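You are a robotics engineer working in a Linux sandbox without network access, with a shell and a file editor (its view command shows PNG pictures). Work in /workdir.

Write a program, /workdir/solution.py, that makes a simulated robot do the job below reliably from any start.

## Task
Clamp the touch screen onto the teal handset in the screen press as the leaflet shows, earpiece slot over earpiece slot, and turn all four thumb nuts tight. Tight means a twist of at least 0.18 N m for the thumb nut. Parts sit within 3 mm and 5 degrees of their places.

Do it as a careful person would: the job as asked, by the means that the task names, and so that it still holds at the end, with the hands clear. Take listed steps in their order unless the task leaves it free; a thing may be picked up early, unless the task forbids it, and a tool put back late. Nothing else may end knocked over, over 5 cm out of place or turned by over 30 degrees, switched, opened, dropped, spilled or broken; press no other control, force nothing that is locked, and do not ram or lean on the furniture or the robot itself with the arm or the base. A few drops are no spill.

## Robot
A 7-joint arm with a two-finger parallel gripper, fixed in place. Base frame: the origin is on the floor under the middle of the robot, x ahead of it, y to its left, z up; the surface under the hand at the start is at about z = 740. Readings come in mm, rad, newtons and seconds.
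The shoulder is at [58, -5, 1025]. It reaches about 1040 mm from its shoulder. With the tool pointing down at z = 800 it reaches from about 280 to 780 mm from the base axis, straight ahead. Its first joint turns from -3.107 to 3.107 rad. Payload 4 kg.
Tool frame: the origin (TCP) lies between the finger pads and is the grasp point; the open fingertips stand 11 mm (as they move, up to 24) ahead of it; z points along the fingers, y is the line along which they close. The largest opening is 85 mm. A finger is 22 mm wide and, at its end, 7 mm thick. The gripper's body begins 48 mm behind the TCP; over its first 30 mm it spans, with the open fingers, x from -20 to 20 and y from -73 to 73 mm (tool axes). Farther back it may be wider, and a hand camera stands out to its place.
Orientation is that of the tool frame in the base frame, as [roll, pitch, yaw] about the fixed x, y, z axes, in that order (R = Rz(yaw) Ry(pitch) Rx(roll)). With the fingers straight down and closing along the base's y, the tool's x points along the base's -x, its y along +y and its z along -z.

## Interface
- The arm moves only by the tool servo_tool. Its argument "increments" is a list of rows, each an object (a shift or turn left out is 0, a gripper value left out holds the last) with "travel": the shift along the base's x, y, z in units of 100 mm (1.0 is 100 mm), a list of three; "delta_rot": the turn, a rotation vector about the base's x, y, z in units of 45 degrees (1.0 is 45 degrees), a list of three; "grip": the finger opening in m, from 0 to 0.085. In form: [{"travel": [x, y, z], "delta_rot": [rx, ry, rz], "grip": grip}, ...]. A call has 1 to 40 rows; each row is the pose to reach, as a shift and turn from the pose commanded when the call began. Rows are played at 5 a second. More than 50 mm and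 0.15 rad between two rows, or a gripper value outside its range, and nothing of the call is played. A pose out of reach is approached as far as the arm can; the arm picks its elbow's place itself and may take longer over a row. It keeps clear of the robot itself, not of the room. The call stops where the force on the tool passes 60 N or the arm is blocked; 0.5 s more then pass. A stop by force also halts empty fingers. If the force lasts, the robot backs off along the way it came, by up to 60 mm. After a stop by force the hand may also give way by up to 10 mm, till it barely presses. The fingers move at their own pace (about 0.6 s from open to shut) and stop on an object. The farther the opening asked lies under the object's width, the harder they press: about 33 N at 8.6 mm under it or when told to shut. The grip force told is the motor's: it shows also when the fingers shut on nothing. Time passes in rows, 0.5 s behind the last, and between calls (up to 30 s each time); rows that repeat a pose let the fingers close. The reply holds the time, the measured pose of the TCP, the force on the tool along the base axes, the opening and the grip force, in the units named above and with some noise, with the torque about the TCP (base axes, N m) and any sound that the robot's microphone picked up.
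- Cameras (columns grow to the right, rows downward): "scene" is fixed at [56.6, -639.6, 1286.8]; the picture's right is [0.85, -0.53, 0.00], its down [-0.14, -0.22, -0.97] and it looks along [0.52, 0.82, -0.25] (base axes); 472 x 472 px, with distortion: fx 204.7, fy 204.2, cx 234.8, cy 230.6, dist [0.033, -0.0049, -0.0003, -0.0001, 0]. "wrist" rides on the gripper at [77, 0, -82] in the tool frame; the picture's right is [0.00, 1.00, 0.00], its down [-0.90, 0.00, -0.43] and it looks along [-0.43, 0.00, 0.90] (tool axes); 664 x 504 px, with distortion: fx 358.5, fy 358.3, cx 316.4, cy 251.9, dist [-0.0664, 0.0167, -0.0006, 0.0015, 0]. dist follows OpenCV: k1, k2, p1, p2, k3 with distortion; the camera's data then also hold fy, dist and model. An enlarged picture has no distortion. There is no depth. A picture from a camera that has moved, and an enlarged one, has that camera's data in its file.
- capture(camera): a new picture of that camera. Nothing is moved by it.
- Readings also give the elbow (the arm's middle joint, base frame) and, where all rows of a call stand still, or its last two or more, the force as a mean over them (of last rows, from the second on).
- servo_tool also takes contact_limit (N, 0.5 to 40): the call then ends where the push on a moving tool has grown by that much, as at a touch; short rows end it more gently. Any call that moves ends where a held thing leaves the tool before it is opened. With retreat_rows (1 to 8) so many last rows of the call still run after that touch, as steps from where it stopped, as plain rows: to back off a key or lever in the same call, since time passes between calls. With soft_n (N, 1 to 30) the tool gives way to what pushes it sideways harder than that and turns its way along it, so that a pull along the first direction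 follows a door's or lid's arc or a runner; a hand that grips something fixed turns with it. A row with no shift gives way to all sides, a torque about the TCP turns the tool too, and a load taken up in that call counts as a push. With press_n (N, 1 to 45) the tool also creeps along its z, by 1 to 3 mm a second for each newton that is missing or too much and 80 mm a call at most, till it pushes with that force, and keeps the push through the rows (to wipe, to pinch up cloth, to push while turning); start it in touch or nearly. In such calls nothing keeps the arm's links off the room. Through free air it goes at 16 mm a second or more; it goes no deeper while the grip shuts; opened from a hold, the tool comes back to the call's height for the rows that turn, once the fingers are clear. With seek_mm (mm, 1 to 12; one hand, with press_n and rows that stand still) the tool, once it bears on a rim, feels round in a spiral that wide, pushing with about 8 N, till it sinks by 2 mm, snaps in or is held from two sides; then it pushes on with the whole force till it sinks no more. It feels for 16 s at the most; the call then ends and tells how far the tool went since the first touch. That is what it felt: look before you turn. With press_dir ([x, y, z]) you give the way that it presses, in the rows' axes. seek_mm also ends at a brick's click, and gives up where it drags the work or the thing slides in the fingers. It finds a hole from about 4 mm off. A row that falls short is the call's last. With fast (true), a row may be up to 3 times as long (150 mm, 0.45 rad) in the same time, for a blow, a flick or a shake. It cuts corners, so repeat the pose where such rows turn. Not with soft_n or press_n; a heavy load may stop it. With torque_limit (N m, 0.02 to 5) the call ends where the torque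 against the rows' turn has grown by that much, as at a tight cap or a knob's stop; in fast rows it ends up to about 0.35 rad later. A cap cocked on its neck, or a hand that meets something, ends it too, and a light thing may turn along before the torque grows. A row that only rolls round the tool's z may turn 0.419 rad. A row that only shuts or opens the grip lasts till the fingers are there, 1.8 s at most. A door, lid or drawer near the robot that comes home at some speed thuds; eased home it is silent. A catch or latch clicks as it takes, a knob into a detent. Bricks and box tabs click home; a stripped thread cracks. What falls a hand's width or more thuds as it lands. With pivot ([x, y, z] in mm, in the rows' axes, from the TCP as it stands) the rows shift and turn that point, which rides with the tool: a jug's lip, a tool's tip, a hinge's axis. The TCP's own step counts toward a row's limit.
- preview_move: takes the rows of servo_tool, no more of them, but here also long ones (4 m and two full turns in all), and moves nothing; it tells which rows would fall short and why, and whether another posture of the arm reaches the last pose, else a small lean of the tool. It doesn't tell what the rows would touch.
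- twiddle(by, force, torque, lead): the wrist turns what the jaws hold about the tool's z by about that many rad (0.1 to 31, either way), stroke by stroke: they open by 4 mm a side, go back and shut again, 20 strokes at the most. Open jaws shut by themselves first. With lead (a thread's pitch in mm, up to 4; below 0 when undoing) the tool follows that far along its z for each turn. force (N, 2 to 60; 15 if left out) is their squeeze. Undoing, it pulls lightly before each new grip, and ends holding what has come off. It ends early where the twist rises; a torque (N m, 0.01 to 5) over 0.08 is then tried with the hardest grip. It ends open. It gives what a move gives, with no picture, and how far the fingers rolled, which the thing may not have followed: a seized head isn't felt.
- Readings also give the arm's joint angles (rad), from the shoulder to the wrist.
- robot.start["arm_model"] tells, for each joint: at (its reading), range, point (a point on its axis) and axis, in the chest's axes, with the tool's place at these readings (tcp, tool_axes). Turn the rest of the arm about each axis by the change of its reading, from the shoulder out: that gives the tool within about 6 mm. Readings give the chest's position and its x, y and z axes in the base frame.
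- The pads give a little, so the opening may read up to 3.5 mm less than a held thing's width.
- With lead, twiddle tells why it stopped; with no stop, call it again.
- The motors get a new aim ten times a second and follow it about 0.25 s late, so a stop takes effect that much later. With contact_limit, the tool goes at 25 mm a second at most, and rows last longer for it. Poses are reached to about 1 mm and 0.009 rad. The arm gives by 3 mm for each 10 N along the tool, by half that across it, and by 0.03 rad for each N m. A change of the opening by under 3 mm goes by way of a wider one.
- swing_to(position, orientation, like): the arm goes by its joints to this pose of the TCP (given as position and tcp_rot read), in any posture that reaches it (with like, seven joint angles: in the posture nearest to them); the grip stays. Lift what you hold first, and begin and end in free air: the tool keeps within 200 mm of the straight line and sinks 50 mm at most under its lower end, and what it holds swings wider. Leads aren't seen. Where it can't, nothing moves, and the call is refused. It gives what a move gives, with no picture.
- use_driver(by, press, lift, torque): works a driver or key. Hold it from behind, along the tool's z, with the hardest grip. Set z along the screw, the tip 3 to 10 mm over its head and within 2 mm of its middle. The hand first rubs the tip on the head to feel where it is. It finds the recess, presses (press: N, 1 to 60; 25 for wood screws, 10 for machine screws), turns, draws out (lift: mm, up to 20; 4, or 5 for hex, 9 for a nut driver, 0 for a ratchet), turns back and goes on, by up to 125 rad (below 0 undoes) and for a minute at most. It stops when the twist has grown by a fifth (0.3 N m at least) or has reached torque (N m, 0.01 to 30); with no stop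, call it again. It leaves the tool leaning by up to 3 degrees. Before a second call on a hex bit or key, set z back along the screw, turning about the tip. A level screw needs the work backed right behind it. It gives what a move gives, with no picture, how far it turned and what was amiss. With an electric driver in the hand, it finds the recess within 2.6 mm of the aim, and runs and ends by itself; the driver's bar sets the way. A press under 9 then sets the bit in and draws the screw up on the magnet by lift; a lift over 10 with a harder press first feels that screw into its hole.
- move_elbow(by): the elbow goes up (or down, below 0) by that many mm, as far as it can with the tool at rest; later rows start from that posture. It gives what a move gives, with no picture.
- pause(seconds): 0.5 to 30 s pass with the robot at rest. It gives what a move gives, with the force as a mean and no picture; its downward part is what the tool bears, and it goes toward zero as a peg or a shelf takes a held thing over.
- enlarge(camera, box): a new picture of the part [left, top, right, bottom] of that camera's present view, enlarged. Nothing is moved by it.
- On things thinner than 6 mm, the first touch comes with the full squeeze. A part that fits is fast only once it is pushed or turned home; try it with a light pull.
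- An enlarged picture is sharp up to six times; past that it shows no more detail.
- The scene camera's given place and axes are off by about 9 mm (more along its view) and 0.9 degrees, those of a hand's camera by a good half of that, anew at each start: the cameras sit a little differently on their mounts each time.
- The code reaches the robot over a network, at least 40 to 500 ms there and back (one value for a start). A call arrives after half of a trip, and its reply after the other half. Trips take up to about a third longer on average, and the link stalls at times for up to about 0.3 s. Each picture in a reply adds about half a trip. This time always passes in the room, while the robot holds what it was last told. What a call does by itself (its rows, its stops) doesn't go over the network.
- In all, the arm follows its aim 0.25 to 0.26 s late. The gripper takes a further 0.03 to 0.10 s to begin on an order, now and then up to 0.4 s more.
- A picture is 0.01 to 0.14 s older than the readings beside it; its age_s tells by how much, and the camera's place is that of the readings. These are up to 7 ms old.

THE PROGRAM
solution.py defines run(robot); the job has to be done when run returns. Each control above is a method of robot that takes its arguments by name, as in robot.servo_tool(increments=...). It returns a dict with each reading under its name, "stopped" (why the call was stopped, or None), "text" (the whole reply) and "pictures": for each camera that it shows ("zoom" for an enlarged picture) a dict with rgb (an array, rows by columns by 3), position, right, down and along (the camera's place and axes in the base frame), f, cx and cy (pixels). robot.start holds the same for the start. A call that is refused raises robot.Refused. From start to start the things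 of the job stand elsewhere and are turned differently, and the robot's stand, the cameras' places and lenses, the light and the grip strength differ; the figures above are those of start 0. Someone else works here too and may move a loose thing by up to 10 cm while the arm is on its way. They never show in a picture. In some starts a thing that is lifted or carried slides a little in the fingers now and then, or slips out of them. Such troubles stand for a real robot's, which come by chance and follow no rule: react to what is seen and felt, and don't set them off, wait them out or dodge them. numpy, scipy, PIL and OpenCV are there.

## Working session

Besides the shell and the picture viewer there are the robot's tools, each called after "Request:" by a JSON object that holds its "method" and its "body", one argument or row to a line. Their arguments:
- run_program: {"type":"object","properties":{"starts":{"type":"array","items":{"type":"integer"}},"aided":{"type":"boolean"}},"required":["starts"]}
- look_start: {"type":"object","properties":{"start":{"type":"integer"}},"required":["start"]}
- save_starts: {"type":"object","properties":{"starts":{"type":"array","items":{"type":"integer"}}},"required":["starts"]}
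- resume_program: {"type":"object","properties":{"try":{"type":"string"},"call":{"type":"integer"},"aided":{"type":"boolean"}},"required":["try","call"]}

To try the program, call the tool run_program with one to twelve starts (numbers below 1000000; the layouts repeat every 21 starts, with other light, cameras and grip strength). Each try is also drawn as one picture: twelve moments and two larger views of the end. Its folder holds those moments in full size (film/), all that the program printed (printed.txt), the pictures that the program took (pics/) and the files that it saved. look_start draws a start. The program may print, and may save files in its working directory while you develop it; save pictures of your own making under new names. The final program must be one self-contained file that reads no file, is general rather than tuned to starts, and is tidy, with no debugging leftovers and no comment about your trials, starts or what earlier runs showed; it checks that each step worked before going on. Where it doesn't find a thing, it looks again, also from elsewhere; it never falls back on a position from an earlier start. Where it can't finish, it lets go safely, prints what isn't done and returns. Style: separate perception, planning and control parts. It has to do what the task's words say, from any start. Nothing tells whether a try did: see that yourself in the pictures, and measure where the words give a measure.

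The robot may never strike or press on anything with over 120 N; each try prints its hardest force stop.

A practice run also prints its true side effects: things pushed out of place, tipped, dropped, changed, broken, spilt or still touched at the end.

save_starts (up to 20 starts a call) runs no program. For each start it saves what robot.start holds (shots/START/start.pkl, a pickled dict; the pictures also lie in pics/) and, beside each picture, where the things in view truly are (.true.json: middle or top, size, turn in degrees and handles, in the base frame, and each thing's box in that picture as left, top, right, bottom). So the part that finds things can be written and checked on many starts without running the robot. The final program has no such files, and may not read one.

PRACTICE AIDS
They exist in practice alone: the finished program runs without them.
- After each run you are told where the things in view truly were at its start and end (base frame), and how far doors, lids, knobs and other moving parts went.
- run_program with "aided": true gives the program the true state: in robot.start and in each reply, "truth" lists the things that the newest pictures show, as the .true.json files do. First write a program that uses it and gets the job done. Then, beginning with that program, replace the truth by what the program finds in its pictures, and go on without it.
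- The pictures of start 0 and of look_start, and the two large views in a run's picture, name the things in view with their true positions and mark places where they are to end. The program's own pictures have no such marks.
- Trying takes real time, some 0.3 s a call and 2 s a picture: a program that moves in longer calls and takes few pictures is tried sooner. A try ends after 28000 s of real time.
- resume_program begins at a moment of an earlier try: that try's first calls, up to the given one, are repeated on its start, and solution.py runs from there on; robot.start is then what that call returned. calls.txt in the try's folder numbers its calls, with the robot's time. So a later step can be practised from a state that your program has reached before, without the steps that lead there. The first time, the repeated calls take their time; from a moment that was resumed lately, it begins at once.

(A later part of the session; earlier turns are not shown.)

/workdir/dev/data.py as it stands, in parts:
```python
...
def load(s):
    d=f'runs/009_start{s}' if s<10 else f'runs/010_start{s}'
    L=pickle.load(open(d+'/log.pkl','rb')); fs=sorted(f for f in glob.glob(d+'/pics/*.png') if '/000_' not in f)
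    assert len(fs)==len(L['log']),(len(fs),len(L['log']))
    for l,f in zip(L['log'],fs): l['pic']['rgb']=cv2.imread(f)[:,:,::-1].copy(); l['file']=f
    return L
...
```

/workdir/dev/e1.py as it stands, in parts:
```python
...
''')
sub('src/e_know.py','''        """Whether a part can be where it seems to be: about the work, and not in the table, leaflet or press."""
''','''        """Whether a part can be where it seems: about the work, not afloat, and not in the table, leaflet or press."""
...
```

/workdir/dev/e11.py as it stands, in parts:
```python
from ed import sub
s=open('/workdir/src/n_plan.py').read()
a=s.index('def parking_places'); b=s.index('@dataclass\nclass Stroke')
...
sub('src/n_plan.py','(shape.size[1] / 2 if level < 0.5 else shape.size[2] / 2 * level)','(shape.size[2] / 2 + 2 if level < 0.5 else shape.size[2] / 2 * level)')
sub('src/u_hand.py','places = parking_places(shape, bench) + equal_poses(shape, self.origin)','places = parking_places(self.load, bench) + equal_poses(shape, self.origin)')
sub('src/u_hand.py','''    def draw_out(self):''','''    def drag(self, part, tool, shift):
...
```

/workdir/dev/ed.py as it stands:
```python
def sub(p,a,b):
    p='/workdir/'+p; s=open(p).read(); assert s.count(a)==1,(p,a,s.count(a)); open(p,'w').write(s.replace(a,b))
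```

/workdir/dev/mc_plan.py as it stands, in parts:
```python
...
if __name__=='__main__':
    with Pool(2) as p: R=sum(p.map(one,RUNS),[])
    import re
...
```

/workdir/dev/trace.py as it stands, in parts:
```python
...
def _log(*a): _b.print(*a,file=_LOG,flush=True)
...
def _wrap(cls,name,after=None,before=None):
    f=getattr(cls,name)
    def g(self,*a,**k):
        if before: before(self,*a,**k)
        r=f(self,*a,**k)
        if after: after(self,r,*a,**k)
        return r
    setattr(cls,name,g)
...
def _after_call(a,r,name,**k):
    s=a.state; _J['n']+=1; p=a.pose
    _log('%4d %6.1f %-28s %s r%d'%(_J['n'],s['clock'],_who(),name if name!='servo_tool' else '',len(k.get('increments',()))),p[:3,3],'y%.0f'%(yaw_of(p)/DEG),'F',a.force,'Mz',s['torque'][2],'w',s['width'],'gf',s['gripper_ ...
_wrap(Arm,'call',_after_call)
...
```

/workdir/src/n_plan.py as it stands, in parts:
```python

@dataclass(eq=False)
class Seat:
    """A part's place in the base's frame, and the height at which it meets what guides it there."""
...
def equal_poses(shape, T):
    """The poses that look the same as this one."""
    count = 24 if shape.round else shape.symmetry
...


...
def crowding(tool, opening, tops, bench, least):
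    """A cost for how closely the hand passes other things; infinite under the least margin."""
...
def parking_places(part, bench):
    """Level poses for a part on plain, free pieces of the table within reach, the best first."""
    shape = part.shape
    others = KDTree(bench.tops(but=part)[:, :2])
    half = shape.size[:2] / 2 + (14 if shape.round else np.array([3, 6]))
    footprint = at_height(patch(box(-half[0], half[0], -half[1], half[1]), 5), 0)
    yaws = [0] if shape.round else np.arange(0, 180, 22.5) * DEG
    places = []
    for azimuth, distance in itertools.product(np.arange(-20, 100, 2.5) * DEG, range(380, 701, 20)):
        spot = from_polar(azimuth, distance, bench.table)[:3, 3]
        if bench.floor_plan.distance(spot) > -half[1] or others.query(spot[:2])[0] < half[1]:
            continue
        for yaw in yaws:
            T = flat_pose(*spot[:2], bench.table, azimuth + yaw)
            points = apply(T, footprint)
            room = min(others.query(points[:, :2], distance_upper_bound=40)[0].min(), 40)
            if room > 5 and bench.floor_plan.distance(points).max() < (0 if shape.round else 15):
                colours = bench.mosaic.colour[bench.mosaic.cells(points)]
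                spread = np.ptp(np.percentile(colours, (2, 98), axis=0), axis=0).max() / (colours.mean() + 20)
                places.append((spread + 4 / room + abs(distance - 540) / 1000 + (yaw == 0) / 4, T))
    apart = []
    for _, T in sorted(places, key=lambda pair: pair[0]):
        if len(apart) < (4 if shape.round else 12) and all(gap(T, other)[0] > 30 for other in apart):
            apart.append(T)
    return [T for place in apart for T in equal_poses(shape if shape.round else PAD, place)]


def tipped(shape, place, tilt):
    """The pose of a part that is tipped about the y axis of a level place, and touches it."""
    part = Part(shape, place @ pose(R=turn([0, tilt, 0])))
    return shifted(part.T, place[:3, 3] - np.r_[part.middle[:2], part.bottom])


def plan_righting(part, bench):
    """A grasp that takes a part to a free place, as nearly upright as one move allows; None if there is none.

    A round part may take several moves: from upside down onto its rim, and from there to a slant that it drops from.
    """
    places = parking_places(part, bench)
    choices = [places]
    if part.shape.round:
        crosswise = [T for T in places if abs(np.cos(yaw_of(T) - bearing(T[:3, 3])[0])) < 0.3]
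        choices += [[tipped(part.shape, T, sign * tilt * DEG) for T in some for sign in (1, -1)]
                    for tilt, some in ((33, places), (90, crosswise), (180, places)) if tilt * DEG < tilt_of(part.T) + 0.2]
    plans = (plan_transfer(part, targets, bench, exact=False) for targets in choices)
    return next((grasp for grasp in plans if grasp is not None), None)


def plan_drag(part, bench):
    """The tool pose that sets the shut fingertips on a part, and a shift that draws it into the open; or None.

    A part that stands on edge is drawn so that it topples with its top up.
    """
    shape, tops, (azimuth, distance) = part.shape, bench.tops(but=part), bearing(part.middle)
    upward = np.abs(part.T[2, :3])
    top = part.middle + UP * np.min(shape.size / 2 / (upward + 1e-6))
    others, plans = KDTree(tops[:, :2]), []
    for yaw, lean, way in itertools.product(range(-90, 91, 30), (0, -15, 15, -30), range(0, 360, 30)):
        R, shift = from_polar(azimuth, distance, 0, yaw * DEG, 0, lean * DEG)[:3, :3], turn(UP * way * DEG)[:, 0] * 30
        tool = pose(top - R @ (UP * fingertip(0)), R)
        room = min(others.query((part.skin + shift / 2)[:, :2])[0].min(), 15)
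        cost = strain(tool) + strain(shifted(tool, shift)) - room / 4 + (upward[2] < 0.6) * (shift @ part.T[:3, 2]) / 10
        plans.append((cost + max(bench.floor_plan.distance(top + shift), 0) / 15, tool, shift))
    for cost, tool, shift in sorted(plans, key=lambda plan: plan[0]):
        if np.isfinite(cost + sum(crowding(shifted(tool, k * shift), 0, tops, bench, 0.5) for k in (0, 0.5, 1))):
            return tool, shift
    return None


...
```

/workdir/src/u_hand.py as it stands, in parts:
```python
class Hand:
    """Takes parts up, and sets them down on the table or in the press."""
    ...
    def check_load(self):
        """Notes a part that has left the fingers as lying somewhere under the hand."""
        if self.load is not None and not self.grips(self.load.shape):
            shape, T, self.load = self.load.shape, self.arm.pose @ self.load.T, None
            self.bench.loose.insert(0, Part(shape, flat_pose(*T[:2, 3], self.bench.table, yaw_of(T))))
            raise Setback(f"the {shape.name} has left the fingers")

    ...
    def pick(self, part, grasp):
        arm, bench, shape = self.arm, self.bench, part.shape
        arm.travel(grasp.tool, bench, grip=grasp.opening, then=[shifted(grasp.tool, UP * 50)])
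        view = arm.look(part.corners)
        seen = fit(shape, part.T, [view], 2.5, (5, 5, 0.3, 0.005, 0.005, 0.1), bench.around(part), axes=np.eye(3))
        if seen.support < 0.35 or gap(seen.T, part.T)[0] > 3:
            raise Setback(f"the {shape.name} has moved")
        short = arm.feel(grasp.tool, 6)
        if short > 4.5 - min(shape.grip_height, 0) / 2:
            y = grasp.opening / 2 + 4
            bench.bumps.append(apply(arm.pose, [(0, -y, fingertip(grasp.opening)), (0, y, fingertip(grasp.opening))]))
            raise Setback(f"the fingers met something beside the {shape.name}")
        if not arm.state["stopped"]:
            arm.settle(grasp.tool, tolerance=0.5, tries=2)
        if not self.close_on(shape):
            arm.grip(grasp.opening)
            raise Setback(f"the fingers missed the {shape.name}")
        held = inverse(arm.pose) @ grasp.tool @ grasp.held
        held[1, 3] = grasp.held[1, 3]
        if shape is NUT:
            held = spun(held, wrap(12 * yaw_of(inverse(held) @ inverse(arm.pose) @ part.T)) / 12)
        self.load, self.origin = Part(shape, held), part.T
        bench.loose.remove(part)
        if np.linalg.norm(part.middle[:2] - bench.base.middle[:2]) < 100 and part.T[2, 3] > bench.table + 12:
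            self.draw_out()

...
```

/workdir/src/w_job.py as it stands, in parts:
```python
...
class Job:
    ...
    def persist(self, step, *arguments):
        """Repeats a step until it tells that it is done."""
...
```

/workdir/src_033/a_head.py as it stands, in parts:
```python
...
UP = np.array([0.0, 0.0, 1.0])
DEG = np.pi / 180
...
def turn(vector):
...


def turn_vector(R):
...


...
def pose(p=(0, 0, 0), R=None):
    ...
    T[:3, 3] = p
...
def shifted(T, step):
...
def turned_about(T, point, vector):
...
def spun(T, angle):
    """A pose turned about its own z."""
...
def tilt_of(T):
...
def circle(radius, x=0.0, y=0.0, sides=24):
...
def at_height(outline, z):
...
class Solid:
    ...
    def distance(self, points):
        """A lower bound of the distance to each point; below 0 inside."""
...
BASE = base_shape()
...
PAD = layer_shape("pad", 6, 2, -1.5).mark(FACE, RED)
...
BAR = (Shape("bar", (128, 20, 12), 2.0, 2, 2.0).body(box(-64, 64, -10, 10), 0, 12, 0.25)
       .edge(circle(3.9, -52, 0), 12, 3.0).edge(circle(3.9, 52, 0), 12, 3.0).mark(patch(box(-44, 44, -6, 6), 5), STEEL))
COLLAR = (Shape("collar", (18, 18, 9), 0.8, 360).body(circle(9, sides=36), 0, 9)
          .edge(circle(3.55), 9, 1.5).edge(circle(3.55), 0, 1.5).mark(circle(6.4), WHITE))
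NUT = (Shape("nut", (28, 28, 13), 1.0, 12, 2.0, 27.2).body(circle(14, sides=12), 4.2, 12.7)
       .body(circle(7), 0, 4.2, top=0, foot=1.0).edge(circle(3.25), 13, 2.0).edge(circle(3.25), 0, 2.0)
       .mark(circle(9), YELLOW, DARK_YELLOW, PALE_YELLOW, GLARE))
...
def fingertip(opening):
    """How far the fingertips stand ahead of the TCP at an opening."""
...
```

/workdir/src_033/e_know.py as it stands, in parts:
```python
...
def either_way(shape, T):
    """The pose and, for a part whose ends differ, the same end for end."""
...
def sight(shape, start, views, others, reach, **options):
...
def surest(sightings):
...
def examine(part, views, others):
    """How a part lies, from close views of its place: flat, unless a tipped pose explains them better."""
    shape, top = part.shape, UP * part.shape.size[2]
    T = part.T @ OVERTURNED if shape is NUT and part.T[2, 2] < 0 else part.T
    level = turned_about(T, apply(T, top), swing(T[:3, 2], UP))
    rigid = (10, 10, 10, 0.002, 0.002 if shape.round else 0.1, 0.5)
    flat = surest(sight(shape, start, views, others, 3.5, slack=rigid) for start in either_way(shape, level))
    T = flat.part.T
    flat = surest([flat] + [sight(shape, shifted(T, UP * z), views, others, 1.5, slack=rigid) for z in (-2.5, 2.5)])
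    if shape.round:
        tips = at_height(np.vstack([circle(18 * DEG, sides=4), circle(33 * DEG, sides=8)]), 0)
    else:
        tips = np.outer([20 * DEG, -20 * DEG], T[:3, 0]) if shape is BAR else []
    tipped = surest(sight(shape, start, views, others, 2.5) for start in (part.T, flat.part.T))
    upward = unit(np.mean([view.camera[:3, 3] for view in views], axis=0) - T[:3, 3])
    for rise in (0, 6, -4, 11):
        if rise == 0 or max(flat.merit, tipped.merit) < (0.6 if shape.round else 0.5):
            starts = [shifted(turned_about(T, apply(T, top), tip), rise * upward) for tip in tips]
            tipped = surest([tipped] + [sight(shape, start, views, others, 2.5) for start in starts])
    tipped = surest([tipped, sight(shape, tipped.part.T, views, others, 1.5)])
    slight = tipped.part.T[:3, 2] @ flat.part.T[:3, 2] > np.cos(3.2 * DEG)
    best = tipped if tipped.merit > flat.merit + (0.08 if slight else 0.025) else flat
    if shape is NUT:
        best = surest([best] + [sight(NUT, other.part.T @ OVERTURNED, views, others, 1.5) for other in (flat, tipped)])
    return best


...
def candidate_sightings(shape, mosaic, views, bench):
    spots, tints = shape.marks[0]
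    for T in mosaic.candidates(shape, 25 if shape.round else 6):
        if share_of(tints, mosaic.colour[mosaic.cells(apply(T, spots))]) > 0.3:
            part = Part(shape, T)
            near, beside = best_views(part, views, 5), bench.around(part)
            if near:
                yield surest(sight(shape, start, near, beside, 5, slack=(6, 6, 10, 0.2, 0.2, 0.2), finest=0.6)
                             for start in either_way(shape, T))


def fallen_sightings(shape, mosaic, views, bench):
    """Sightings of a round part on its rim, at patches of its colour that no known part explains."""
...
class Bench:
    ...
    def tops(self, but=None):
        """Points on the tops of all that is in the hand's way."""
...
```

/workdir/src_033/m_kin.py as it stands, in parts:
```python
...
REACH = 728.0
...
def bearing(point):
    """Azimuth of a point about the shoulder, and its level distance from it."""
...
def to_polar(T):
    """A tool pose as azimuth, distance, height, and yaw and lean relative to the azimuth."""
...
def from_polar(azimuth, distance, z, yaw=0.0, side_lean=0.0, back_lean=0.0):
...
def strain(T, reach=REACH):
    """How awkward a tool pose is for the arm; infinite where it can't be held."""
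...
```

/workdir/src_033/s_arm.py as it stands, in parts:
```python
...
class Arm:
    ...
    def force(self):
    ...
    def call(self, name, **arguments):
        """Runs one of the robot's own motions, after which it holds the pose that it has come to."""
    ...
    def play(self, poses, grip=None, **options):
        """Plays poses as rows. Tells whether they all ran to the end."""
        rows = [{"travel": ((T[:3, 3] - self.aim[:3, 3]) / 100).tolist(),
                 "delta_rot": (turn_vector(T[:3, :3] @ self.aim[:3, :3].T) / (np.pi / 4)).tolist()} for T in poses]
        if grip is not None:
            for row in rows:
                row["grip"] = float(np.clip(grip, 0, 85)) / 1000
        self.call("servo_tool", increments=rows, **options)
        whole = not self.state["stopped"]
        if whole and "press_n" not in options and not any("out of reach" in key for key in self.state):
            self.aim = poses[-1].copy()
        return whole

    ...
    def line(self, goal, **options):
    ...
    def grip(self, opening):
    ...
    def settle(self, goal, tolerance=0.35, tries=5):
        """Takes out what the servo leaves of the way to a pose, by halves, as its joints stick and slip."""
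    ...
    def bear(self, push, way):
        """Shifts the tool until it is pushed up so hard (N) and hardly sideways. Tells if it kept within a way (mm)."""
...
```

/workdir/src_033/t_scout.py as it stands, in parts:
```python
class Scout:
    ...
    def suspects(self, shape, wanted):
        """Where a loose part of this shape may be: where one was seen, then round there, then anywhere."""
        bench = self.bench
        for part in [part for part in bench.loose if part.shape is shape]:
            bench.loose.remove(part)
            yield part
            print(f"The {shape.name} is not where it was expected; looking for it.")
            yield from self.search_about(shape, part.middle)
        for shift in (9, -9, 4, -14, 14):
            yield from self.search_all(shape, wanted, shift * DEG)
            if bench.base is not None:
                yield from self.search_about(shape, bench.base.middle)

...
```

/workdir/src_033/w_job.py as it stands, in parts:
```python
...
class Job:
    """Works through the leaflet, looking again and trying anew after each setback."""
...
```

```bash
cd /workdir; cat > dev/e12.py <<'E'
from ed import sub
s=open('/workdir/src/n_plan.py').read()
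a=s.index('    shape, tops, (azimuth, distance) = part.shape'); b=s.index('@dataclass\nclass Stroke')
new='''    tops, upward = bench.tops(but=part), np.abs(part.T[2, :3])
    top, others = part.middle + UP * np.min(part.shape.size / 2 / (upward + 1e-6)), KDTree(tops[:, :2])
    tools, shifts = [], []
    for angles in itertools.product(range(-90, 91, 30), (0, 22, -22), (0, 15, -15, -30)):
        R = from_polar(*bearing(top), 0, *np.radians(angles))[:3, :3]
        tool = pose(top - R[:, 2] * fingertip(0), R)
        tools.append((strain(tool, REACH - 10), tool))
    for shift in at_height(circle(30, sides=12), 0):
        room = min(others.query((part.skin + shift / 2)[:, :2])[0].min(), 15)
        astray = abs(bearing(top + shift)[1] - 540) / 40 + max(bench.floor_plan.distance(top + shift), 0) / 15
        shifts.append((astray - room / 4 + (upward[2] < 0.6) * (shift @ part.T[:3, 2]) / 6, shift))
    tools = [(cost, tool) for cost, tool in tools if np.isfinite(cost + crowding(tool, 0, tops, bench, 0.5))]
    for (_, tool), (_, shift) in sorted(itertools.product(tools, shifts), key=lambda pair: pair[0][0] + pair[1][0]):
        if np.isfinite(sum(crowding(shifted(tool, k * shift), 0, tops, bench, 0.5) for k in (0.3, 0.6, 1))):
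            return tool, shift
    return None


'''
open('/workdir/src/n_plan.py','w').write(s[:a]+new+s[b:])
sub('src/n_plan.py','''        choices += [[tipped(part.shape, T, sign * tilt * DEG) for T in some for sign in (1, -1)]
                    for tilt, some in ((33, places), (90, crosswise), (180, places)) if tilt * DEG < tilt_of(part.T) + 0.2]
''','''        for tilt, some in ((33 * DEG, places), (90 * DEG, crosswise), (180 * DEG, places)):
            if tilt < tilt_of(part.T) + 0.2:
                choices.append([tipped(part.shape, T, sign * tilt) for T in some for sign in (1, -1)])
''')
sub('src/n_plan.py','''    return [T for place in apart for T in equal_poses(shape if shape.round else PAD, place)]''',
'''    return [spun(T, angle) for T in apart for angle in np.arange(0, 360, 15 if shape.round else 180) * DEG]''')
sub('src/n_plan.py','def tipped(shape','def tipped_at(shape'); sub('src/n_plan.py','[tipped(part','[tipped_at(part')
sub('src/u_hand.py','''            arm.settle(grasp.tool, tolerance=0.5, tries=2)
''','''            arm.settle(grasp.tool, tolerance=0.5, tries=2)
        if arm.force[2] > 3:
            arm.bear(0, 3.0)
''')
E
cd dev; python3 e12.py; cd ..; sed -i 's/tipped(sh/tipped_at(sh/g' dev/mc_plan.py; cat src/c_fit.py; sed -n 30,63p src/d_find.py
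```

```text
BLURS = (0.8, 1.2, 1.8, 2.7, 4.0, 6.0, 9.0)


@dataclass
class Fit:
    T: np.ndarray
    support: float  # how well the pictures bear out the model's edges, from 0 to 1


def edge_profiles(view, points, tangents, reach):
    """Edge strength across each model edge, for offsets up to three times reach (mm) to either side."""
    pixels = view.project(points)
    ahead = view.project(points + 0.2 * tangents) - pixels
    normals = unit(ahead[:, ::-1] * (1, -1))
    scale = view.focal[0] / np.median(apply(inverse(view.camera), points)[:, 2])
    reach = max(reach, 0.8 / scale)
    blur = min(BLURS, key=lambda b: abs(np.log(b / (0.4 * reach * scale))))
    offsets = np.linspace(-3, 3, 25) * reach
    probes = pixels[:, None] + normals[:, None] * (offsets * scale)[None, :, None]
    xx, xy, yy = np.moveaxis(view.tensor_at(probes, blur), 2, 0)
    nx, ny = normals[:, :1], normals[:, 1:]
    across = np.maximum(xx * nx * nx + 2 * xy * nx * ny + yy * ny * ny, 0)
    strength = np.sqrt(across) * (across / (xx + yy + 1e-7)) ** 3
    return strength, offsets, normals, scale, reach


def nearest_edges(strength, offsets, reach):
    """For each profile the offset of its most likely edge, and the trust in it."""
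    left, middle, right = strength[:, :-2], strength[:, 1:-1], strength[:, 2:]
    merit = np.where((middle >= left) & (middle > right), middle / (middle + 0.12), 0)
    merit = merit * np.exp(-0.5 * (offsets[1:-1] / (1.2 * reach)) ** 2)
    rows, k = np.arange(len(merit)), merit.argmax(axis=1)
    a, b, c = left[rows, k], middle[rows, k], right[rows, k]
    fine = np.clip(0.5 * (a - c) / np.minimum(a - 2 * b + c, -1e-9), -0.5, 0.5)
    return offsets[k + 1] + fine * (offsets[1] - offsets[0]), merit[rows, k]


def visible_edges(shape, T, view, others):
    points, tangents, weights = shape.edges(apply(inverse(T), view.camera[:3, 3]))
    seen = view.sees(apply(T, points), others)
    return points[seen], tangents[seen], weights[seen]


def fit(shape, start, views, reach, slack=(10, 10, 10, 0.5, 0.5, 0.5), others=(), axes=None, finest=0.25):
    """Moves a part's model until its edges lie on those of the pictures.

    reach is how far (mm) edges are sought at first. slack is the expected departure from the start,
    as shifts along and turns about the given axes, or the part's own.
    """
    T, middle = start.copy(), pose(UP * shape.size[2] / 2)
    frame = np.kron(np.eye(2), np.eye(3) if axes is None else start[:3, :3].T @ axes)
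    stiffness = frame / np.square(slack) @ frame.T
    while True:
        edges = [(view, *visible_edges(shape, T, view, others)) for view in views]
        edges = [edge for edge in edges if len(edge[1]) > 8]
        if not edges:
            return Fit(T, 0.0)
        for _ in range(3):
            off = inverse(start @ middle) @ T @ middle
            H, g = stiffness, -stiffness @ np.r_[off[:3, 3], turn_vector(off)]
            trusts = []
            for view, local, tangents, weights in edges:
                points, tangents = apply(T, local), tangents @ T[:3, :3].T
                strength, offsets, normals, scale, used = edge_profiles(view, points, tangents, reach)
                error, trust = nearest_edges(strength, offsets, used)
                moved = view.project(points[:, None] + 0.1 * T[:3, :3].T) - view.project(points)[:, None]
                slope = (moved * normals[:, None]).sum(axis=2) / (0.1 * scale)
                J = np.c_[slope, np.cross(local - middle[:3, 3], slope)]
                w = weights * trust / (4 * used ** 2)
                H, g = H + (J.T * w) @ J, g + (J.T * w) @ error
                trusts.append((trust, weights))
            step = np.linalg.solve(H, g)
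            T = T @ middle @ pose(step[:3], turn(step[3:])) @ inverse(middle)
        if reach <= finest:
            trust, weights = (np.concatenate(column) for column in zip(*trusts))
            return Fit(T, np.average(trust, weights=weights))
        reach = max(0.6 * reach, finest)
    def candidates(self, shape, count):
        """The flat poses at which the outline of a shape's top matches best."""
        top = np.abs(shape.points[:, 2] - shape.size[2]) < 1
        size = [fft.next_fast_len(n) for n in self.seen.shape]
        spectrum = fft.fft2(ndimage.gaussian_filter(self.edges * self.seen, 0.7), size)
        steps = 1 if shape.symmetry > 2 else int(shape.radius * 1.6 / shape.symmetry)
        best, angles = np.zeros(size, np.float32), np.zeros(size, np.float32)
        for yaw in np.arange(steps) * 2 * np.pi / shape.symmetry / steps:
            R = turn(UP * yaw)
            cells = np.rint(shape.points[top] @ R.T / self.STEP).astype(int)
            tangents = shape.tangents[top] @ R.T
            template = np.zeros(size, np.complex64)
            np.add.at(template, (cells[:, 1], cells[:, 0]),
                      -shape.weights[top] * (tangents[:, 0] + 1j * tangents[:, 1]) ** 2)
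            score = fft.ifft2(spectrum * np.conj(fft.fft2(template))).real / shape.weights[top].sum()
            angles[score > best] = yaw
            best = np.maximum(best, score)
        return [flat_pose(*place, self.z - shape.size[2], angles[cell]) for cell, place in self.peaks(best, 0.2, count)]

    def blobs(self, shape, count):
        """The places where a patch of a round part's size and colour stands out from all round it."""
        blur = 0.25 * shape.radius / self.STEP
        tinted = np.any([tint.holds(self.colour) for tint in shape.marks[0][1]], axis=0).reshape(self.seen.shape)
        level = cv2.GaussianBlur(np.log(self.colour + 25), (0, 0), blur)
        steps = np.rint(circle(1.6 * shape.radius / self.STEP, sides=8)).astype(int)
        contrasts = [np.linalg.norm(level - np.roll(level, step, axis=(0, 1)), axis=2) for step in steps]
        score = np.sort(contrasts, axis=0)[1] * cv2.GaussianBlur(np.float32(tinted & self.seen), (0, 0), blur)
        return [place for _, place in self.peaks(score, 0.06, count)]

    def peaks(self, score, least, count):
        """The cells and places of the highest peaks of a score."""
        cells = np.argwhere((score == ndimage.maximum_filter(score, 11)) & (score > least))
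        cells = cells[np.argsort(-score[tuple(cells.T)])[:count]]
        return [(tuple(cell), self.low + self.STEP * cell[::-1]) for cell in cells]
```

```bash
cd /workdir; cat > dev/e13.py <<'E'
from ed import sub
sub('src/e_know.py','''@dataclass
class Sighting:''','''def on_side(shape, T):
    """The poses of a bar that has fallen on its side where it would lie at a level pose."""
    rolls = (90 * DEG, -90 * DEG) if shape is BAR else ()
    return [T @ pose(UP * shape.size[1] / 2, turn([roll, 0, 0])) @ pose(-UP * shape.size[2] / 2) for roll in rolls]


@dataclass
class Sighting:''')
sub('src/e_know.py','''    tipped = surest(sight(shape, start, views, others, 2.5) for start in (part.T, flat.part.T))
''','''    tipped = surest(sight(shape, start, views, others, 2.5) for start in [part.T, flat.part.T] + on_side(shape, T))
''')
sub('src/e_know.py','''                             for start in either_way(shape, T))


def fallen''','''                             for start in either_way(shape, T) + on_side(shape, T))


def fallen''')
E
cd dev; python3 e13.py; cd ..; cat > dev/exp_drop.py <<'E'
_RNG={}
def _truth_of(j,name):
    T=_J.get('truth') or []; T=T if isinstance(T,list) else T.get('things',[])
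    return [(x['centre'],x.get('yaw'),x.get('tilt')) for x in T if name in x['name']]
_carry=Hand.carry
def _dropping_carry(h,goal):
    j=_J['job']; arm=h.arm; shape=h.load.shape; key=j.todo[0].label if j.todo else None
    if 'g' not in _RNG: _RNG['g']=np.random.default_rng(int(abs(j.bench.base.T[0,3])*1000)%100000); _RNG['done']=set()
    g=_RNG['g']; p={NUT:0.9,COLLAR:0.75,BAR:0.75}.get(shape,0.55)
    if key in _RNG['done'] or globals().get('NO_DROPS'): return _carry(h,goal)
    _RNG['done'].add(key)
    if g.uniform()>p: return _carry(h,goal)
    shut=shape.grip_width-shape.squeeze
    if shape is BAR and g.uniform()<0.5:
        T=shifted(arm.aim,UP*55); arm.line(T); axis=(T@h.load.T)[:3,0]*g.choice([-1,1])
        T=turned_about(T,T[:3,3],axis*62*DEG)
        if np.isfinite(strain(T)): arm.line(T)
        arm.grip(shape.grip_width+14); arm.grip(shut); _log('DROP rolled bar'); h.check_load(); return
    play=arm.play
    def cut(poses,grip=None,**o):
        k=min(int(g.integers(5,10)) if g.uniform()<0.65 else int(g.integers(5,max(len(poses),6))),len(poses)-1)
        rows=[{"travel":((T[:3,3]-arm.aim[:3,3])/100).tolist(),"delta_rot":(turn_vector(T[:3,:3]@arm.aim[:3,:3].T)/(np.pi/4)).tolist()} for T in (poses+[poses[-1]]*3)[:k+2]]
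        for r in rows[k:]: r['grip']=(shape.grip_width+12)/1000
        arm.call('servo_tool',increments=rows); arm.play=play; _log('DROP',shape.name,'row',k,'of',len(poses)); arm.grip(shut); return False
    arm.play=cut
    try: _carry(h,goal)
    finally: arm.play=play
Hand.carry=_dropping_carry
_wrap(Scout,'locate',lambda s,r,sh,w:_log('       truth',_truth_of(_J['job'],sh.name)) if sh is not BASE else None)
_wrap(Hand,'drag',before=lambda h,p,t,s:_log('       DRAG',p.shape.name,p.middle,to_polar(t)*(1/DEG,1,1,1/DEG,1/DEG,1/DEG),s))
_wrap(Hand,'park',before=lambda h,t=None:_log('       PARK',None if t is None else (t[:3,3],'tilt %.0f'%(tilt_of(t)/DEG))))
_print2=print
def print(*a):
    if 'left the' in str(a[0]) or 'not where it was exp' in str(a[0]): _log('>>>',*a)
    else: _print2(*a)
def _work(j):
    j.persist(j.get_ready)
    while j.todo: j.persist(j.fill,j.todo[0])
Job.work=_work
E
python3 dev/build.py dev/trace.py dev/exp_drop.py; awk 'length>120' src/*.py; (export OMP_NUM_THREADS=1; sed -i 's/R=sum(p.map(one,RUNS),\[\])/R=sum(p.map(one,RUNS[:int(sys.argv[2])]),[])/' dev/mc_plan.py; timeout 500 python3 dev/mc_plan.py 0 6)
```

```text
2206 lines
('bar', 0, 'ok') 5
('bar', 90, 'drag STUCK') 1
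('bar', 90, 'drag ok') 6
('collar', 0, 'drag ok') 1
('collar', 0, 'ok') 5
('collar', 90, '0 ok') 7
('collar', 90, '33 ok') 5
('collar', 90, '90 0 ok') 1
('collar', 90, 'drag ok') 5
('handset', 0, '0 ok') 1
('handset', 0, 'drag ok') 1
('handset', 0, 'ok') 4
('mould', 0, 'drag drag 0 ok') 1
('mould', 0, 'ok') 5
('nut', 0, '0 ok') 1
('nut', 0, 'ok') 8
('nut', 33, '0 ok') 3
('nut', 90, '0 ok') 3
('nut', 90, '33 0 ok') 2
('nut', 90, '90 0 ok') 2
('nut', 90, 'drag ok') 1
('nut', 180, '90 0 ok') 4
('pad', 0, '0 ok') 2
('pad', 0, 'ok') 4
('plate', 0, 'ok') 6
('screen', 0, '0 ok') 1
('screen', 0, 'ok') 5
('024_start51', 275, 'bar', 90, [496.0, 341.0], 7, 554, 'drag STUCK', 18.2)
max time 27.8
```

Request:
{"method": "run_program", "body": {
  "starts": [65,69,72,73,74,75,76],
  "aided": true
}}

```text
start 65: the program ran to its end; ended at 1561 s after 879 calls; force stops 0; side effects: press bar on the floor; picture: runs/034_start65/film.png
truly, at the start (base frame, mm): press base middle [388.0, 457.0, 779.0], turned 134.0 degrees; alignment mould middle [656.0, 269.0, 759.0], turned 123.0 degrees; glued teal handset middle [95.0, 594.0, 756.0], turned -54.0 degrees; touch screen middle [28.0, 545.0, 754.0], turned -54.0 degrees; silicone pad middle [229.0, 692.0, 756.0], turned -54.0 degrees; pressure plate middle [162.0, 643.0, 758.0], turned -54.0 degrees; clamp bar middle [230.0, 347.0, 746.0], turned 27.0 degrees; clamp bar middle [362.0, 215.0, 751.0], turned 73.0 degrees; nylon collar middle [360.0, 115.0, 744.0], turned 77.0 degrees; nylon collar middle [441.0, 71.0, 748.0], turned 15.0 degrees; nylon collar middle [431.0, 318.0, 744.0], turned -134.0 degrees; nylon collar middle [552.0, 390.0, 749.0], turned 121.0 degrees; thumb nut middle [279.0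, 197.0, 746.0], turned -133.0 degrees; thumb nut middle [516.0, 17.0, 747.0], turned 167.0 degrees; thumb nut middle [586.0, 446.0, 746.0], turned 11.0 degrees; thumb nut middle [581.0, 39.0, 746.0], turned -29.0 degrees
truly, at the end (base frame, mm): press base middle [388.0, 457.0, 779.0], turned 134.0 degrees; alignment mould middle [388.0, 457.0, 770.0], turned -46.0 degrees; glued teal handset middle [388.0, 457.0, 767.0], turned 134.0 degrees; touch screen middle [388.0, 457.0, 772.0], turned 134.0 degrees; silicone pad middle [389.0, 457.0, 777.0], turned -46.0 degrees; pressure plate middle [388.0, 457.0, 785.0], turned -46.0 degrees; clamp bar middle [361.0, 485.0, 797.0], turned 134.0 degrees; nylon collar middle [360.0, 115.0, 744.0], turned 77.0 degrees; nylon collar middle [441.0, 71.0, 748.0], turned 15.0 degrees; nylon collar middle [431.0, 318.0, 744.0], turned -134.0 degrees; thumb nut middle [279.0, 197.0, 746.0], turned -133.0 degrees; thumb nut middle [516.0, 17.0, 747.0], turned 167.0 degrees; thumb nut middle [581.0, 39.0, 746.0], turned -29.0 degrees; layer parts board middle [71.0, 580.0, 746.0], turned -54.0 degrees; green cloth middle [302.0, 851.0, 757.0], its own corners [[229.0, 931.0, 741.0], [340.0, 870.0, 748.0], [334.0, 808.0, 783.0], [187.0, 854.0, 741.0]], 35% lying open
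1556 Stopping: a step has failed too often.
1561 Not done: clamp bar 2, collar 1, collar 2, collar 3, collar 4, nut 1, nut 2, nut 3, nut 4, tightening the nuts.

start 69: the program ran to its end; ended at 1713 s after 1091 calls; force stops 0; side effects: none; picture: runs/034_start69/film.png
truly, at the start (base frame, mm): press base middle [426.0, 501.0, 779.0], turned 36.0 degrees; alignment mould middle [767.0, 88.0, 754.0], turned -144.0 degrees; glued teal handset middle [175.0, 589.0, 756.0], turned -49.0 degrees; touch screen middle [113.0, 534.0, 754.0], turned -49.0 degrees; silicone pad middle [299.0, 698.0, 756.0], turned -49.0 degrees; pressure plate middle [237.0, 644.0, 758.0], turned -49.0 degrees; clamp bar middle [595.0, 317.0, 751.0], turned -147.0 degrees; clamp bar middle [267.0, 380.0, 746.0], turned 41.0 degrees; nylon collar middle [729.0, 214.0, 749.0], turned -10.0 degrees; nylon collar middle [334.0, 319.0, 744.0], turned 53.0 degrees; nylon collar middle [513.0, 307.0, 749.0], turned 105.0 degrees; nylon collar middle [512.0, 132.0, 749.0], turned 46.0 degrees; thumb nut middle [350.0, 195.0, 746.0], turned 104.0 degrees; thumb nut middle [464.0, 266.0, 749.0], turned -73.0 degrees; thumb nut middle [601.0, 147.0, 751.0], turned -164.0 degrees; thumb nut middle [595.0, 486.0, 746.0], turned 93.0 degrees
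truly, at the end (base frame, mm): press base middle [425.0, 500.0, 779.0], turned 36.0 degrees; alignment mould middle [425.0, 499.0, 770.0], turned -144.0 degrees; glued teal handset middle [425.0, 500.0, 767.0], turned 36.0 degrees; touch screen middle [425.0, 499.0, 772.0], turned 36.0 degrees; silicone pad middle [425.0, 499.0, 777.0], turned -144.0 degrees; pressure plate middle [425.0, 499.0, 785.0], turned -144.0 degrees; clamp bar middle [394.0, 478.0, 796.0], turned 36.0 degrees; clamp bar middle [456.0, 521.0, 796.0], turned 36.0 degrees; nylon collar middle [486.0, 480.0, 806.0], turned 30.0 degrees; nylon collar middle [364.0, 519.0, 806.0], turned 98.0 degrees; thumb nut middle [425.0, 435.0, 822.0], turned 25.0 degrees; thumb nut middle [487.0, 480.0, 822.0], turned 178.0 degrees; thumb nut middle [426.0, 564.0, 822.0], turned 142.0 degrees; thumb nut middle [364.0, 520.0, 822.0], turned -126.0 degrees; clamp parts board middle [598.0, 216.0, 742.0], turned -45.0 degrees; layer parts board middle [201.0, 612.0, 746.0], turned -49.0 degrees
255 Setback: the fingers missed the mould.
276 Setback: the fingers missed the mould.
298 Setback: the fingers missed the mould.
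463 Setback: the fingers missed the screen.
488 Setback: the fingers missed the screen.
516 Setback: the fingers missed the screen.
542 Setback: the fingers missed the screen.
570 Setback: the fingers missed the screen.
1713 Not done: tightening the nuts.

start 72: the program ran to its end; ended at 1264 s after 802 calls; force stops 0; side effects: press bar on the floor; picture: runs/034_start72/film.png
truly, at the start (base frame, mm): press base middle [403.0, 377.0, 779.0], turned 44.0 degrees; alignment mould middle [805.0, 323.0, 758.0], turned -32.0 degrees; glued teal handset middle [210.0, 618.0, 756.0], turned -44.0 degrees; touch screen middle [152.0, 559.0, 754.0], turned -44.0 degrees; silicone pad middle [326.0, 737.0, 756.0], turned -44.0 degrees; pressure plate middle [268.0, 678.0, 758.0], turned -44.0 degrees; clamp bar middle [537.0, 290.0, 751.0], turned -45.0 degrees; clamp bar middle [505.0, 145.0, 749.0], turned -135.0 degrees; nylon collar middle [549.0, 358.0, 744.0], turned 156.0 degrees; nylon collar middle [393.0, 212.0, 744.0], turned 136.0 degrees; nylon collar middle [638.0, 418.0, 749.0], turned 54.0 degrees; nylon collar middle [657.0, 16.0, 744.0], turned 22.0 degrees; thumb nut middle [610.0, 295.0, 751.0], turned 170.0 degrees; thumb nut middle [684.0, 202.0, 751.0], turned 84.0 degrees; thumb nut middle [610.0, 547.0, 746.0], turned -92.0 degrees
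truly, at the end (base frame, mm): press base middle [403.0, 377.0, 779.0], turned 44.0 degrees; alignment mould middle [403.0, 377.0, 770.0], turned -136.0 degrees; glued teal handset middle [403.0, 377.0, 767.0], turned 44.0 degrees; touch screen middle [403.0, 377.0, 772.0], turned 44.0 degrees; silicone pad middle [403.0, 377.0, 777.0], turned -136.0 degrees; pressure plate middle [404.0, 377.0, 785.0], turned -136.0 degrees; clamp bar middle [430.0, 404.0, 796.0], turned 44.0 degrees; clamp bar middle [293.0, -37.0, 6.0], turned 55.0 degrees; nylon collar middle [393.0, 212.0, 744.0], turned 136.0 degrees; thumb nut middle [610.0, 295.0, 751.0], turned 170.0 degrees; thumb nut middle [684.0, 202.0, 751.0], turned 84.0 degrees; thumb nut middle [610.0, 547.0, 746.0], turned -92.0 degrees; layer parts board middle [159.0, 542.0, 746.0], turned -49.0 degrees
1260 Stopping: a step has failed too often.
1264 Not done: clamp bar 2, collar 1, collar 2, collar 3, collar 4, nut 1, nut 2, nut 3, nut 4, tightening the nuts.

start 73: the program ran to its end; ended at 1916 s after 966 calls; force stops 0; side effects: none; picture: runs/034_start73/film.png
truly, at the start (base frame, mm): press base middle [491.0, 479.0, 779.0], turned 47.0 degrees; alignment mould middle [787.0, 305.0, 759.0], turned 41.0 degrees; glued teal handset middle [246.0, 596.0, 756.0], turned -41.0 degrees; touch screen middle [192.0, 533.0, 754.0], turned -41.0 degrees; silicone pad middle [354.0, 722.0, 756.0], turned -41.0 degrees; pressure plate middle [300.0, 659.0, 758.0], turned -41.0 degrees; clamp bar middle [590.0, 175.0, 751.0], turned 117.0 degrees; clamp bar middle [371.0, 339.0, 746.0], turned -159.0 degrees; nylon collar middle [655.0, 147.0, 749.0], turned -71.0 degrees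; nylon collar middle [504.0, 310.0, 744.0], turned 2.0 degrees; nylon collar middle [639.0, 28.0, 749.0], turned -28.0 degrees; nylon collar middle [744.0, 60.0, 744.0], turned 150.0 degrees; thumb nut middle [841.0, 166.0, 746.0], turned -66.0 degrees; thumb nut middle [616.0, 347.0, 750.0], turned 25.0 degrees; thumb nut middle [646.0, 434.0, 746.0], turned -61.0 degrees; thumb nut middle [680.0, 53.0, 751.0], turned 136.0 degrees
truly, at the end (base frame, mm): 
929 Setback: the fingers missed the collar.
1605 Setback: the hand can't get at the collar.
1626 Setback: the hand can't get at the collar.
1648 Setback: the hand can't get at the collar.
1669 Setback: the hand can't get at the collar.
1690 Setback: the hand can't get at the collar.
1712 Setback: the hand can't get at the collar.
1733 Setback: the hand can't get at the collar.
1754 Setback: the hand can't get at the collar.
1775 Setback: the hand can't get at the collar.
1796 Setback: the hand can't get at the collar.
1816 Setback: the hand can't get at the collar.
1838 Setback: the hand can't get at the collar.
1859 Setback: the hand can't get at the collar.
1882 Setback: the hand can't get at the collar.
1903 Setback: the hand can't get at the collar.
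1903 Stopping: a step has failed too often.
1916 Not done: collar 4, nut 1, nut 2, nut 3, nut 4, tightening the nuts.

start 74: the program ran to its end; ended at 1639 s after 980 calls; force stops 0; side effects: none; picture: runs/034_start74/film.png
truly, at the start (base frame, mm): press base middle [554.0, 439.0, 779.0], turned 123.0 degrees; alignment mould middle [813.0, 241.0, 758.0], turned 147.0 degrees; glued teal handset middle [233.0, 537.0, 756.0], turned -45.0 degrees; touch screen middle [175.0, 479.0, 754.0], turned -45.0 degrees; silicone pad middle [351.0, 655.0, 756.0], turned -45.0 degrees; pressure plate middle [292.0, 596.0, 758.0], turned -45.0 degrees; clamp bar middle [546.0, -7.0, 746.0], turned -139.0 degrees; clamp bar middle [318.0, 334.0, 746.0], turned -166.0 degrees; nylon collar middle [740.0, 134.0, 749.0], turned 17.0 degrees; nylon collar middle [656.0, 122.0, 749.0], turned 176.0 degrees; nylon collar middle [754.0, 183.0, 749.0], turned 122.0 degrees; nylon collar middle [603.0, 284.0, 749.0], turned -66.0 degrees; thumb nut middle [450.0, 275.0, 746.0], turned -143.0 degrees; thumb nut middle [653.0, -13.0, 746.0], turned 59.0 degrees; thumb nut middle [709.0, -33.0, 746.0], turned 129.0 degrees; thumb nut middle [640.0, 236.0, 751.0], turned -128.0 degrees
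truly, at the end (base frame, mm): press base middle [552.0, 441.0, 779.0], turned 124.0 degrees; alignment mould middle [552.0, 440.0, 770.0], turned -56.0 degrees; glued teal handset middle [552.0, 441.0, 767.0], turned 123.0 degrees; touch screen middle [552.0, 441.0, 772.0], turned 124.0 degrees; silicone pad middle [552.0, 440.0, 777.0], turned -57.0 degrees; pressure plate middle [552.0, 440.0, 785.0], turned -56.0 degrees; clamp bar middle [572.0, 409.0, 796.0], turned -56.0 degrees; clamp bar middle [531.0, 473.0, 796.0], turned 124.0 degrees; nylon collar middle [574.0, 501.0, 806.0], turned -151.0 degrees; thumb nut middle [530.0, 380.0, 822.0], turned 34.0 degrees; thumb nut middle [488.0, 444.0, 822.0], turned 41.0 degrees; thumb nut middle [574.0, 501.0, 822.0], turned 88.0 degrees; layer parts board middle [258.0, 562.0, 746.0], turned -45.0 degrees; clamp parts board middle [633.0, 180.0, 742.0], turned -45.0 degrees; leaflet middle [710.0, 614.0, 873.0], turned -45.0 degrees
1123 Setback: the hand can't get at the nut.
1639 Not done: tightening the nuts.

start 75: the program ran to its end; ended at 1259 s after 750 calls; force stops 0; side effects: none; picture: runs/034_start75/film.png
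truly, at the start (base frame, mm): press base middle [380.0, 501.0, 779.0], turned -51.0 degrees; alignment mould middle [610.0, 299.0, 759.0], turned -45.0 degrees; glued teal handset middle [113.0, 575.0, 756.0], turned -45.0 degrees; touch screen middle [55.0, 517.0, 754.0], turned -45.0 degrees; silicone pad middle [230.0, 693.0, 756.0], turned -45.0 degrees; pressure plate middle [172.0, 634.0, 758.0], turned -45.0 degrees; clamp bar middle [452.0, 308.0, 751.0], turned -81.0 degrees; clamp bar middle [566.0, 1.0, 749.0], turned -143.0 degrees; nylon collar middle [669.0, 389.0, 744.0], turned -101.0 degrees; nylon collar middle [268.0, 399.0, 744.0], turned -45.0 degrees; nylon collar middle [584.0, 117.0, 749.0], turned 43.0 degrees; nylon collar middle [595.0, 422.0, 744.0], turned -91.0 degrees; thumb nut middle [443.0, 96.0, 751.0], turned 75.0 degrees; thumb nut middle [401.0, 131.0, 751.0], turned -169.0 degrees; thumb nut middle [524.0, 397.0, 750.0], turned 90.0 degrees; thumb nut middle [665.0, 169.0, 749.0], turned -10.0 degrees
truly, at the end (base frame, mm): press base middle [380.0, 504.0, 779.0], turned -52.0 degrees; alignment mould middle [380.0, 504.0, 770.0], turned 128.0 degrees; glued teal handset middle [379.0, 504.0, 767.0], turned -52.0 degrees; touch screen middle [379.0, 504.0, 772.0], turned -52.0 degrees; silicone pad middle [380.0, 504.0, 777.0], turned -52.0 degrees; pressure plate middle [380.0, 504.0, 785.0], turned -51.0 degrees; clamp bar middle [356.0, 534.0, 796.0], turned -51.0 degrees; clamp bar middle [403.0, 474.0, 796.0], turned -52.0 degrees; nylon collar middle [363.0, 442.0, 806.0], turned 130.0 degrees; thumb nut middle [444.0, 506.0, 822.0], turned 47.0 degrees; thumb nut middle [316.0, 501.0, 822.0], turned 148.0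 degrees; thumb nut middle [397.0, 566.0, 822.0], turned 99.0 degrees; thumb nut middle [363.0, 442.0, 822.0], turned -19.0 degrees; layer parts board middle [138.0, 600.0, 746.0], turned -45.0 degrees; clamp parts board middle [527.0, 216.0, 742.0], turned -45.0 degrees; leaflet middle [590.0, 670.0, 873.0], turned -49.0 degrees
1259 Not done: tightening the nuts.

start 76: the program ran to its end; ended at 1809 s after 1079 calls; force stops 0; side effects: none; picture: runs/034_start76/film.png
truly, at the start (base frame, mm): press base middle [423.0, 572.0, 779.0], turned -105.0 degrees; alignment mould middle [646.0, 405.0, 759.0], turned -45.0 degrees; glued teal handset middle [146.0, 682.0, 756.0], turned -38.0 degrees; touch screen middle [95.0, 617.0, 754.0], turned -38.0 degrees; silicone pad middle [247.0, 814.0, 756.0], turned -38.0 degrees; pressure plate middle [196.0, 748.0, 758.0], turned -38.0 degrees; clamp bar middle [548.0, 377.0, 751.0], turned -162.0 degrees; clamp bar middle [459.0, 265.0, 751.0], turned -20.0 degrees; nylon collar middle [384.0, 382.0, 744.0], turned 60.0 degrees; nylon collar middle [696.0, 218.0, 744.0], turned -100.0 degrees; nylon collar middle [342.0, 428.0, 744.0], turned -70.0 degrees; nylon collar middle [631.0, 568.0, 744.0], turned -2.0 degrees; thumb nut middle [560.0, 135.0, 749.0], turned -135.0 degrees; thumb nut middle [569.0, 268.0, 751.0], turned 110.0 degrees; thumb nut middle [723.0, 299.0, 749.0], turned 141.0 degrees; thumb nut middle [455.0, 153.0, 746.0], turned -137.0 degrees
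truly, at the end (base frame, mm): press base middle [422.0, 573.0, 779.0], turned -105.0 degrees; alignment mould middle [422.0, 572.0, 770.0], turned 75.0 degrees; silicone pad middle [422.0, 572.0, 777.0], turned 75.0 degrees; pressure plate middle [423.0, 572.0, 785.0], turned -105.0 degrees; clamp bar middle [432.0, 609.0, 796.0], turned 75.0 degrees; clamp bar middle [413.0, 536.0, 796.0], turned -105.0 degrees; nylon collar middle [362.0, 549.0, 806.0], turned 127.0 degrees; nylon collar middle [462.0, 523.0, 806.0], turned -75.0 degrees; thumb nut middle [382.0, 623.0, 822.0], turned -122.0 degrees; thumb nut middle [463.0, 523.0, 822.0], turned -20.0 degrees; thumb nut middle [362.0, 550.0, 822.0], turned 12.0 degrees; thumb nut middle [482.0, 596.0, 822.0], turned -120.0 degrees; clamp parts board middle [562.0, 322.0, 742.0], turned -45.0 degrees; layer parts board middle [167.0, 710.0, 746.0], turned -38.0 degrees
927 Setback: the hand can't get at the collar.
942 Setback: the hand can't get at the collar.
957 Setback: the hand can't get at the collar.
1809 Not done: tightening the nuts.
```

```bash
cd /workdir; for s in 65 72; do echo "== $s"; grep -n "DROP\|DRAG\|PARK\|>>>\|examine bar\|recognised\|=== state" runs/034_start$s/trace.txt | awk '/In place: clamp bar 1/{p=1} p' | cut -c1-200 | head -24; done; grep -c DROP runs/034_*/trace.txt
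```

```text
== 65
553:>>> In place: clamp bar 1.
555:=== state 405 clamp bar 2
607:       recognised [('collar', [552.0, 390.0, 749.0]), ('collar', [431.0, 319.0, 745.0]), ('nut', [515.0, 18.0, 747.0]), ('nut', [279.0, 197.0, 747.0]), ('collar', [360.0, 115.0, 745.0]), ('collar'
613:       examine bar at [245.92 712.59 745.41] yaw 126.1 tilt 91.8 moved [3.84 2.54 2.27] sup 0.37 lik 1.00
626:       recognised [('bar', [540.0, 418.0, 768.0]), ('bar', [533.0, 423.0, 796.0])]
633:       examine bar at [532.02 423.68 756.36] yaw 44.6 tilt 104.7 moved [ -3.43   2.21 -13.4 ] sup 0.25 lik 0.32
639:       examine bar at [543.5  419.3  774.19] yaw 45.6 tilt 2.9 moved [ 10.4   -3.26 -15.52] sup 0.18 lik 0.33
693:       recognised [('collar', [431.0, 319.0, 745.0]), ('collar', [552.0, 390.0, 749.0]), ('nut', [515.0, 18.0, 747.0]), ('nut', [585.0, 446.0, 746.0]), ('collar', [360.0, 115.0, 745.0]), ('nut', [
700:       examine bar at [249.83 709.1  734.44] yaw 126.2 tilt 86.1 moved [ 7.25 -0.5  -8.01] sup 0.48 lik 1.00
702:       DRAG bar [254.66 712.63 734.85] [ 74.72 732.53 768.05   0.    -0.   -15.  ] [-25.98 -15.     0.  ]
719:=== state 559 clamp bar 2
724:       examine bar at [232.27 702.32 732.01] yaw 126.1 tilt 90.0 moved [ 5.5   7.5  -2.84] sup 0.45 lik 0.48
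726:       DRAG bar [237.12 705.86 732.01] [ 75.91 721.53 765.42   0.    -0.   -15.  ] [-25.98 -15.     0.  ]
742:=== state 577 clamp bar 2
747:       examine bar at [217.72 694.68 745.82] yaw 126.2 tilt 103.1 moved [-2.05 -0.25 12.46] sup 0.42 lik 0.50
749:       DRAG bar [213.01 691.21 744.46] [ 77.52 707.95 778.72   0.     0.     0.  ] [25.98 15.    0.  ]
766:=== state 596 clamp bar 2
772:       examine bar at [217.27 694.41 745.81] yaw 126.2 tilt 100.1 moved [-16.99  -7.51   0.29] sup 0.39 lik 0.46
774:       DRAG bar [212.52 690.91 744.75] [ 77.55 707.54 778.91   0.     0.     0.  ] [25.98 15.    0.  ]
791:=== state 616 clamp bar 2
797:       examine bar at [217.16 694.52 745.39] yaw 126.2 tilt 99.6 moved [-16.62  -7.4   -0.36] sup 0.43 lik 0.50
799:       DRAG bar [212.39 691.02 744.39] [ 77.56 707.63 778.53   0.     0.     0.  ] [25.98 15.    0.  ]
814:=== state 634 clamp bar 2
819:       examine bar at [217.69 694.44 745.96] yaw 126.2 tilt 102.9 moved [-3.02 -2.33  0.23] sup 0.40 lik 0.48
== 72
536:>>> In place: clamp bar 1.
538:=== state 383 clamp bar 2
585:       recognised [('nut', [610.0, 294.0, 751.0]), ('nut', [684.0, 201.0, 751.0]), ('collar', [639.0, 417.0, 749.0]), ('collar', [550.0, 358.0, 744.0]), ('collar', [394.0, 212.0, 744.0]), ('collar
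597:       recognised [('bar', [427.0, 401.0, 790.0])]
602:       examine bar at [430.02 403.2  789.75] yaw 133.9 tilt 0.2 moved [2.69 2.63 5.62] sup 0.66 lik 1.00
647:       recognised [('nut', [684.0, 201.0, 751.0]), ('collar', [639.0, 418.0, 749.0]), ('nut', [610.0, 294.0, 751.0]), ('collar', [550.0, 358.0, 744.0]), ('nut', [742.0, 176.0, 749.0]), ('collar', 
653:       examine bar at [353.28 760.43 748.27] yaw 135.9 tilt 114.1 moved [-1.77  5.33  3.06] sup 0.50 lik 0.64
655:       DRAG bar [349.47 756.49 745.82] [ 69.06 797.99 777.56   0.     0.   -30.  ] [25.98 15.    0.  ]
669:=== state 505 clamp bar 2
674:       examine bar at [348.85 758.07 751.89] yaw 136.0 tilt 115.9 moved [-3.47 -1.78  3.44] sup 0.52 lik 0.95
676:       DRAG bar [345.1  754.19 749.27] [ 69.29 794.28 781.16   0.     0.   -30.  ] [25.98 15.    0.  ]
690:=== state 521 clamp bar 2
696:       examine bar at [373.22 761.56 737.72] yaw 136.0 tilt 113.4 moved [ -1.79 -11.6  -13.93] sup 0.48 lik 1.00
698:       DRAG bar [369.39 757.6  735.34] [ 67.79 806.35 767.01   0.    -0.   -30.  ] [25.98 15.    0.  ]
714:=== state 540 clamp bar 2
719:       examine bar at [373.84 760.44 738.77] yaw 135.9 tilt 113.4 moved [-13.53  -7.7    1.04] sup 0.47 lik 1.00
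721:       DRAG bar [370.02 756.48 736.38] [ 67.72 805.55 768.06   0.     0.   -30.  ] [25.98 15.    0.  ]
734:=== state 555 clamp bar 2
739:       examine bar at [400.13 774.97 725.98] yaw 141.5 tilt 111.5 moved [ -0.71  -0.17 -12.6 ] sup 0.08 lik 0.39
740:>>> The bar is not where it was expected; looking for it.
749:       recognised [('bar', [340.0, 761.0, 747.0])]
754:       examine bar at [345.37 762.19 750.8 ] yaw 136.2 tilt 116.3 moved [ 1.72 -2.63  1.41] sup 0.51 lik 0.93
756:       DRAG bar [341.63 758.33 748.15] [ 69.63 796.94 780.08   0.     0.   -30.  ] [25.98 15.    0.  ]
768:=== state 581 clamp bar 2
runs/034_start65/trace.txt:2
runs/034_start69/trace.txt:11
runs/034_start72/trace.txt:4
runs/034_start73/trace.txt:6
runs/034_start74/trace.txt:11
runs/034_start75/trace.txt:10
runs/034_start76/trace.txt:12
```

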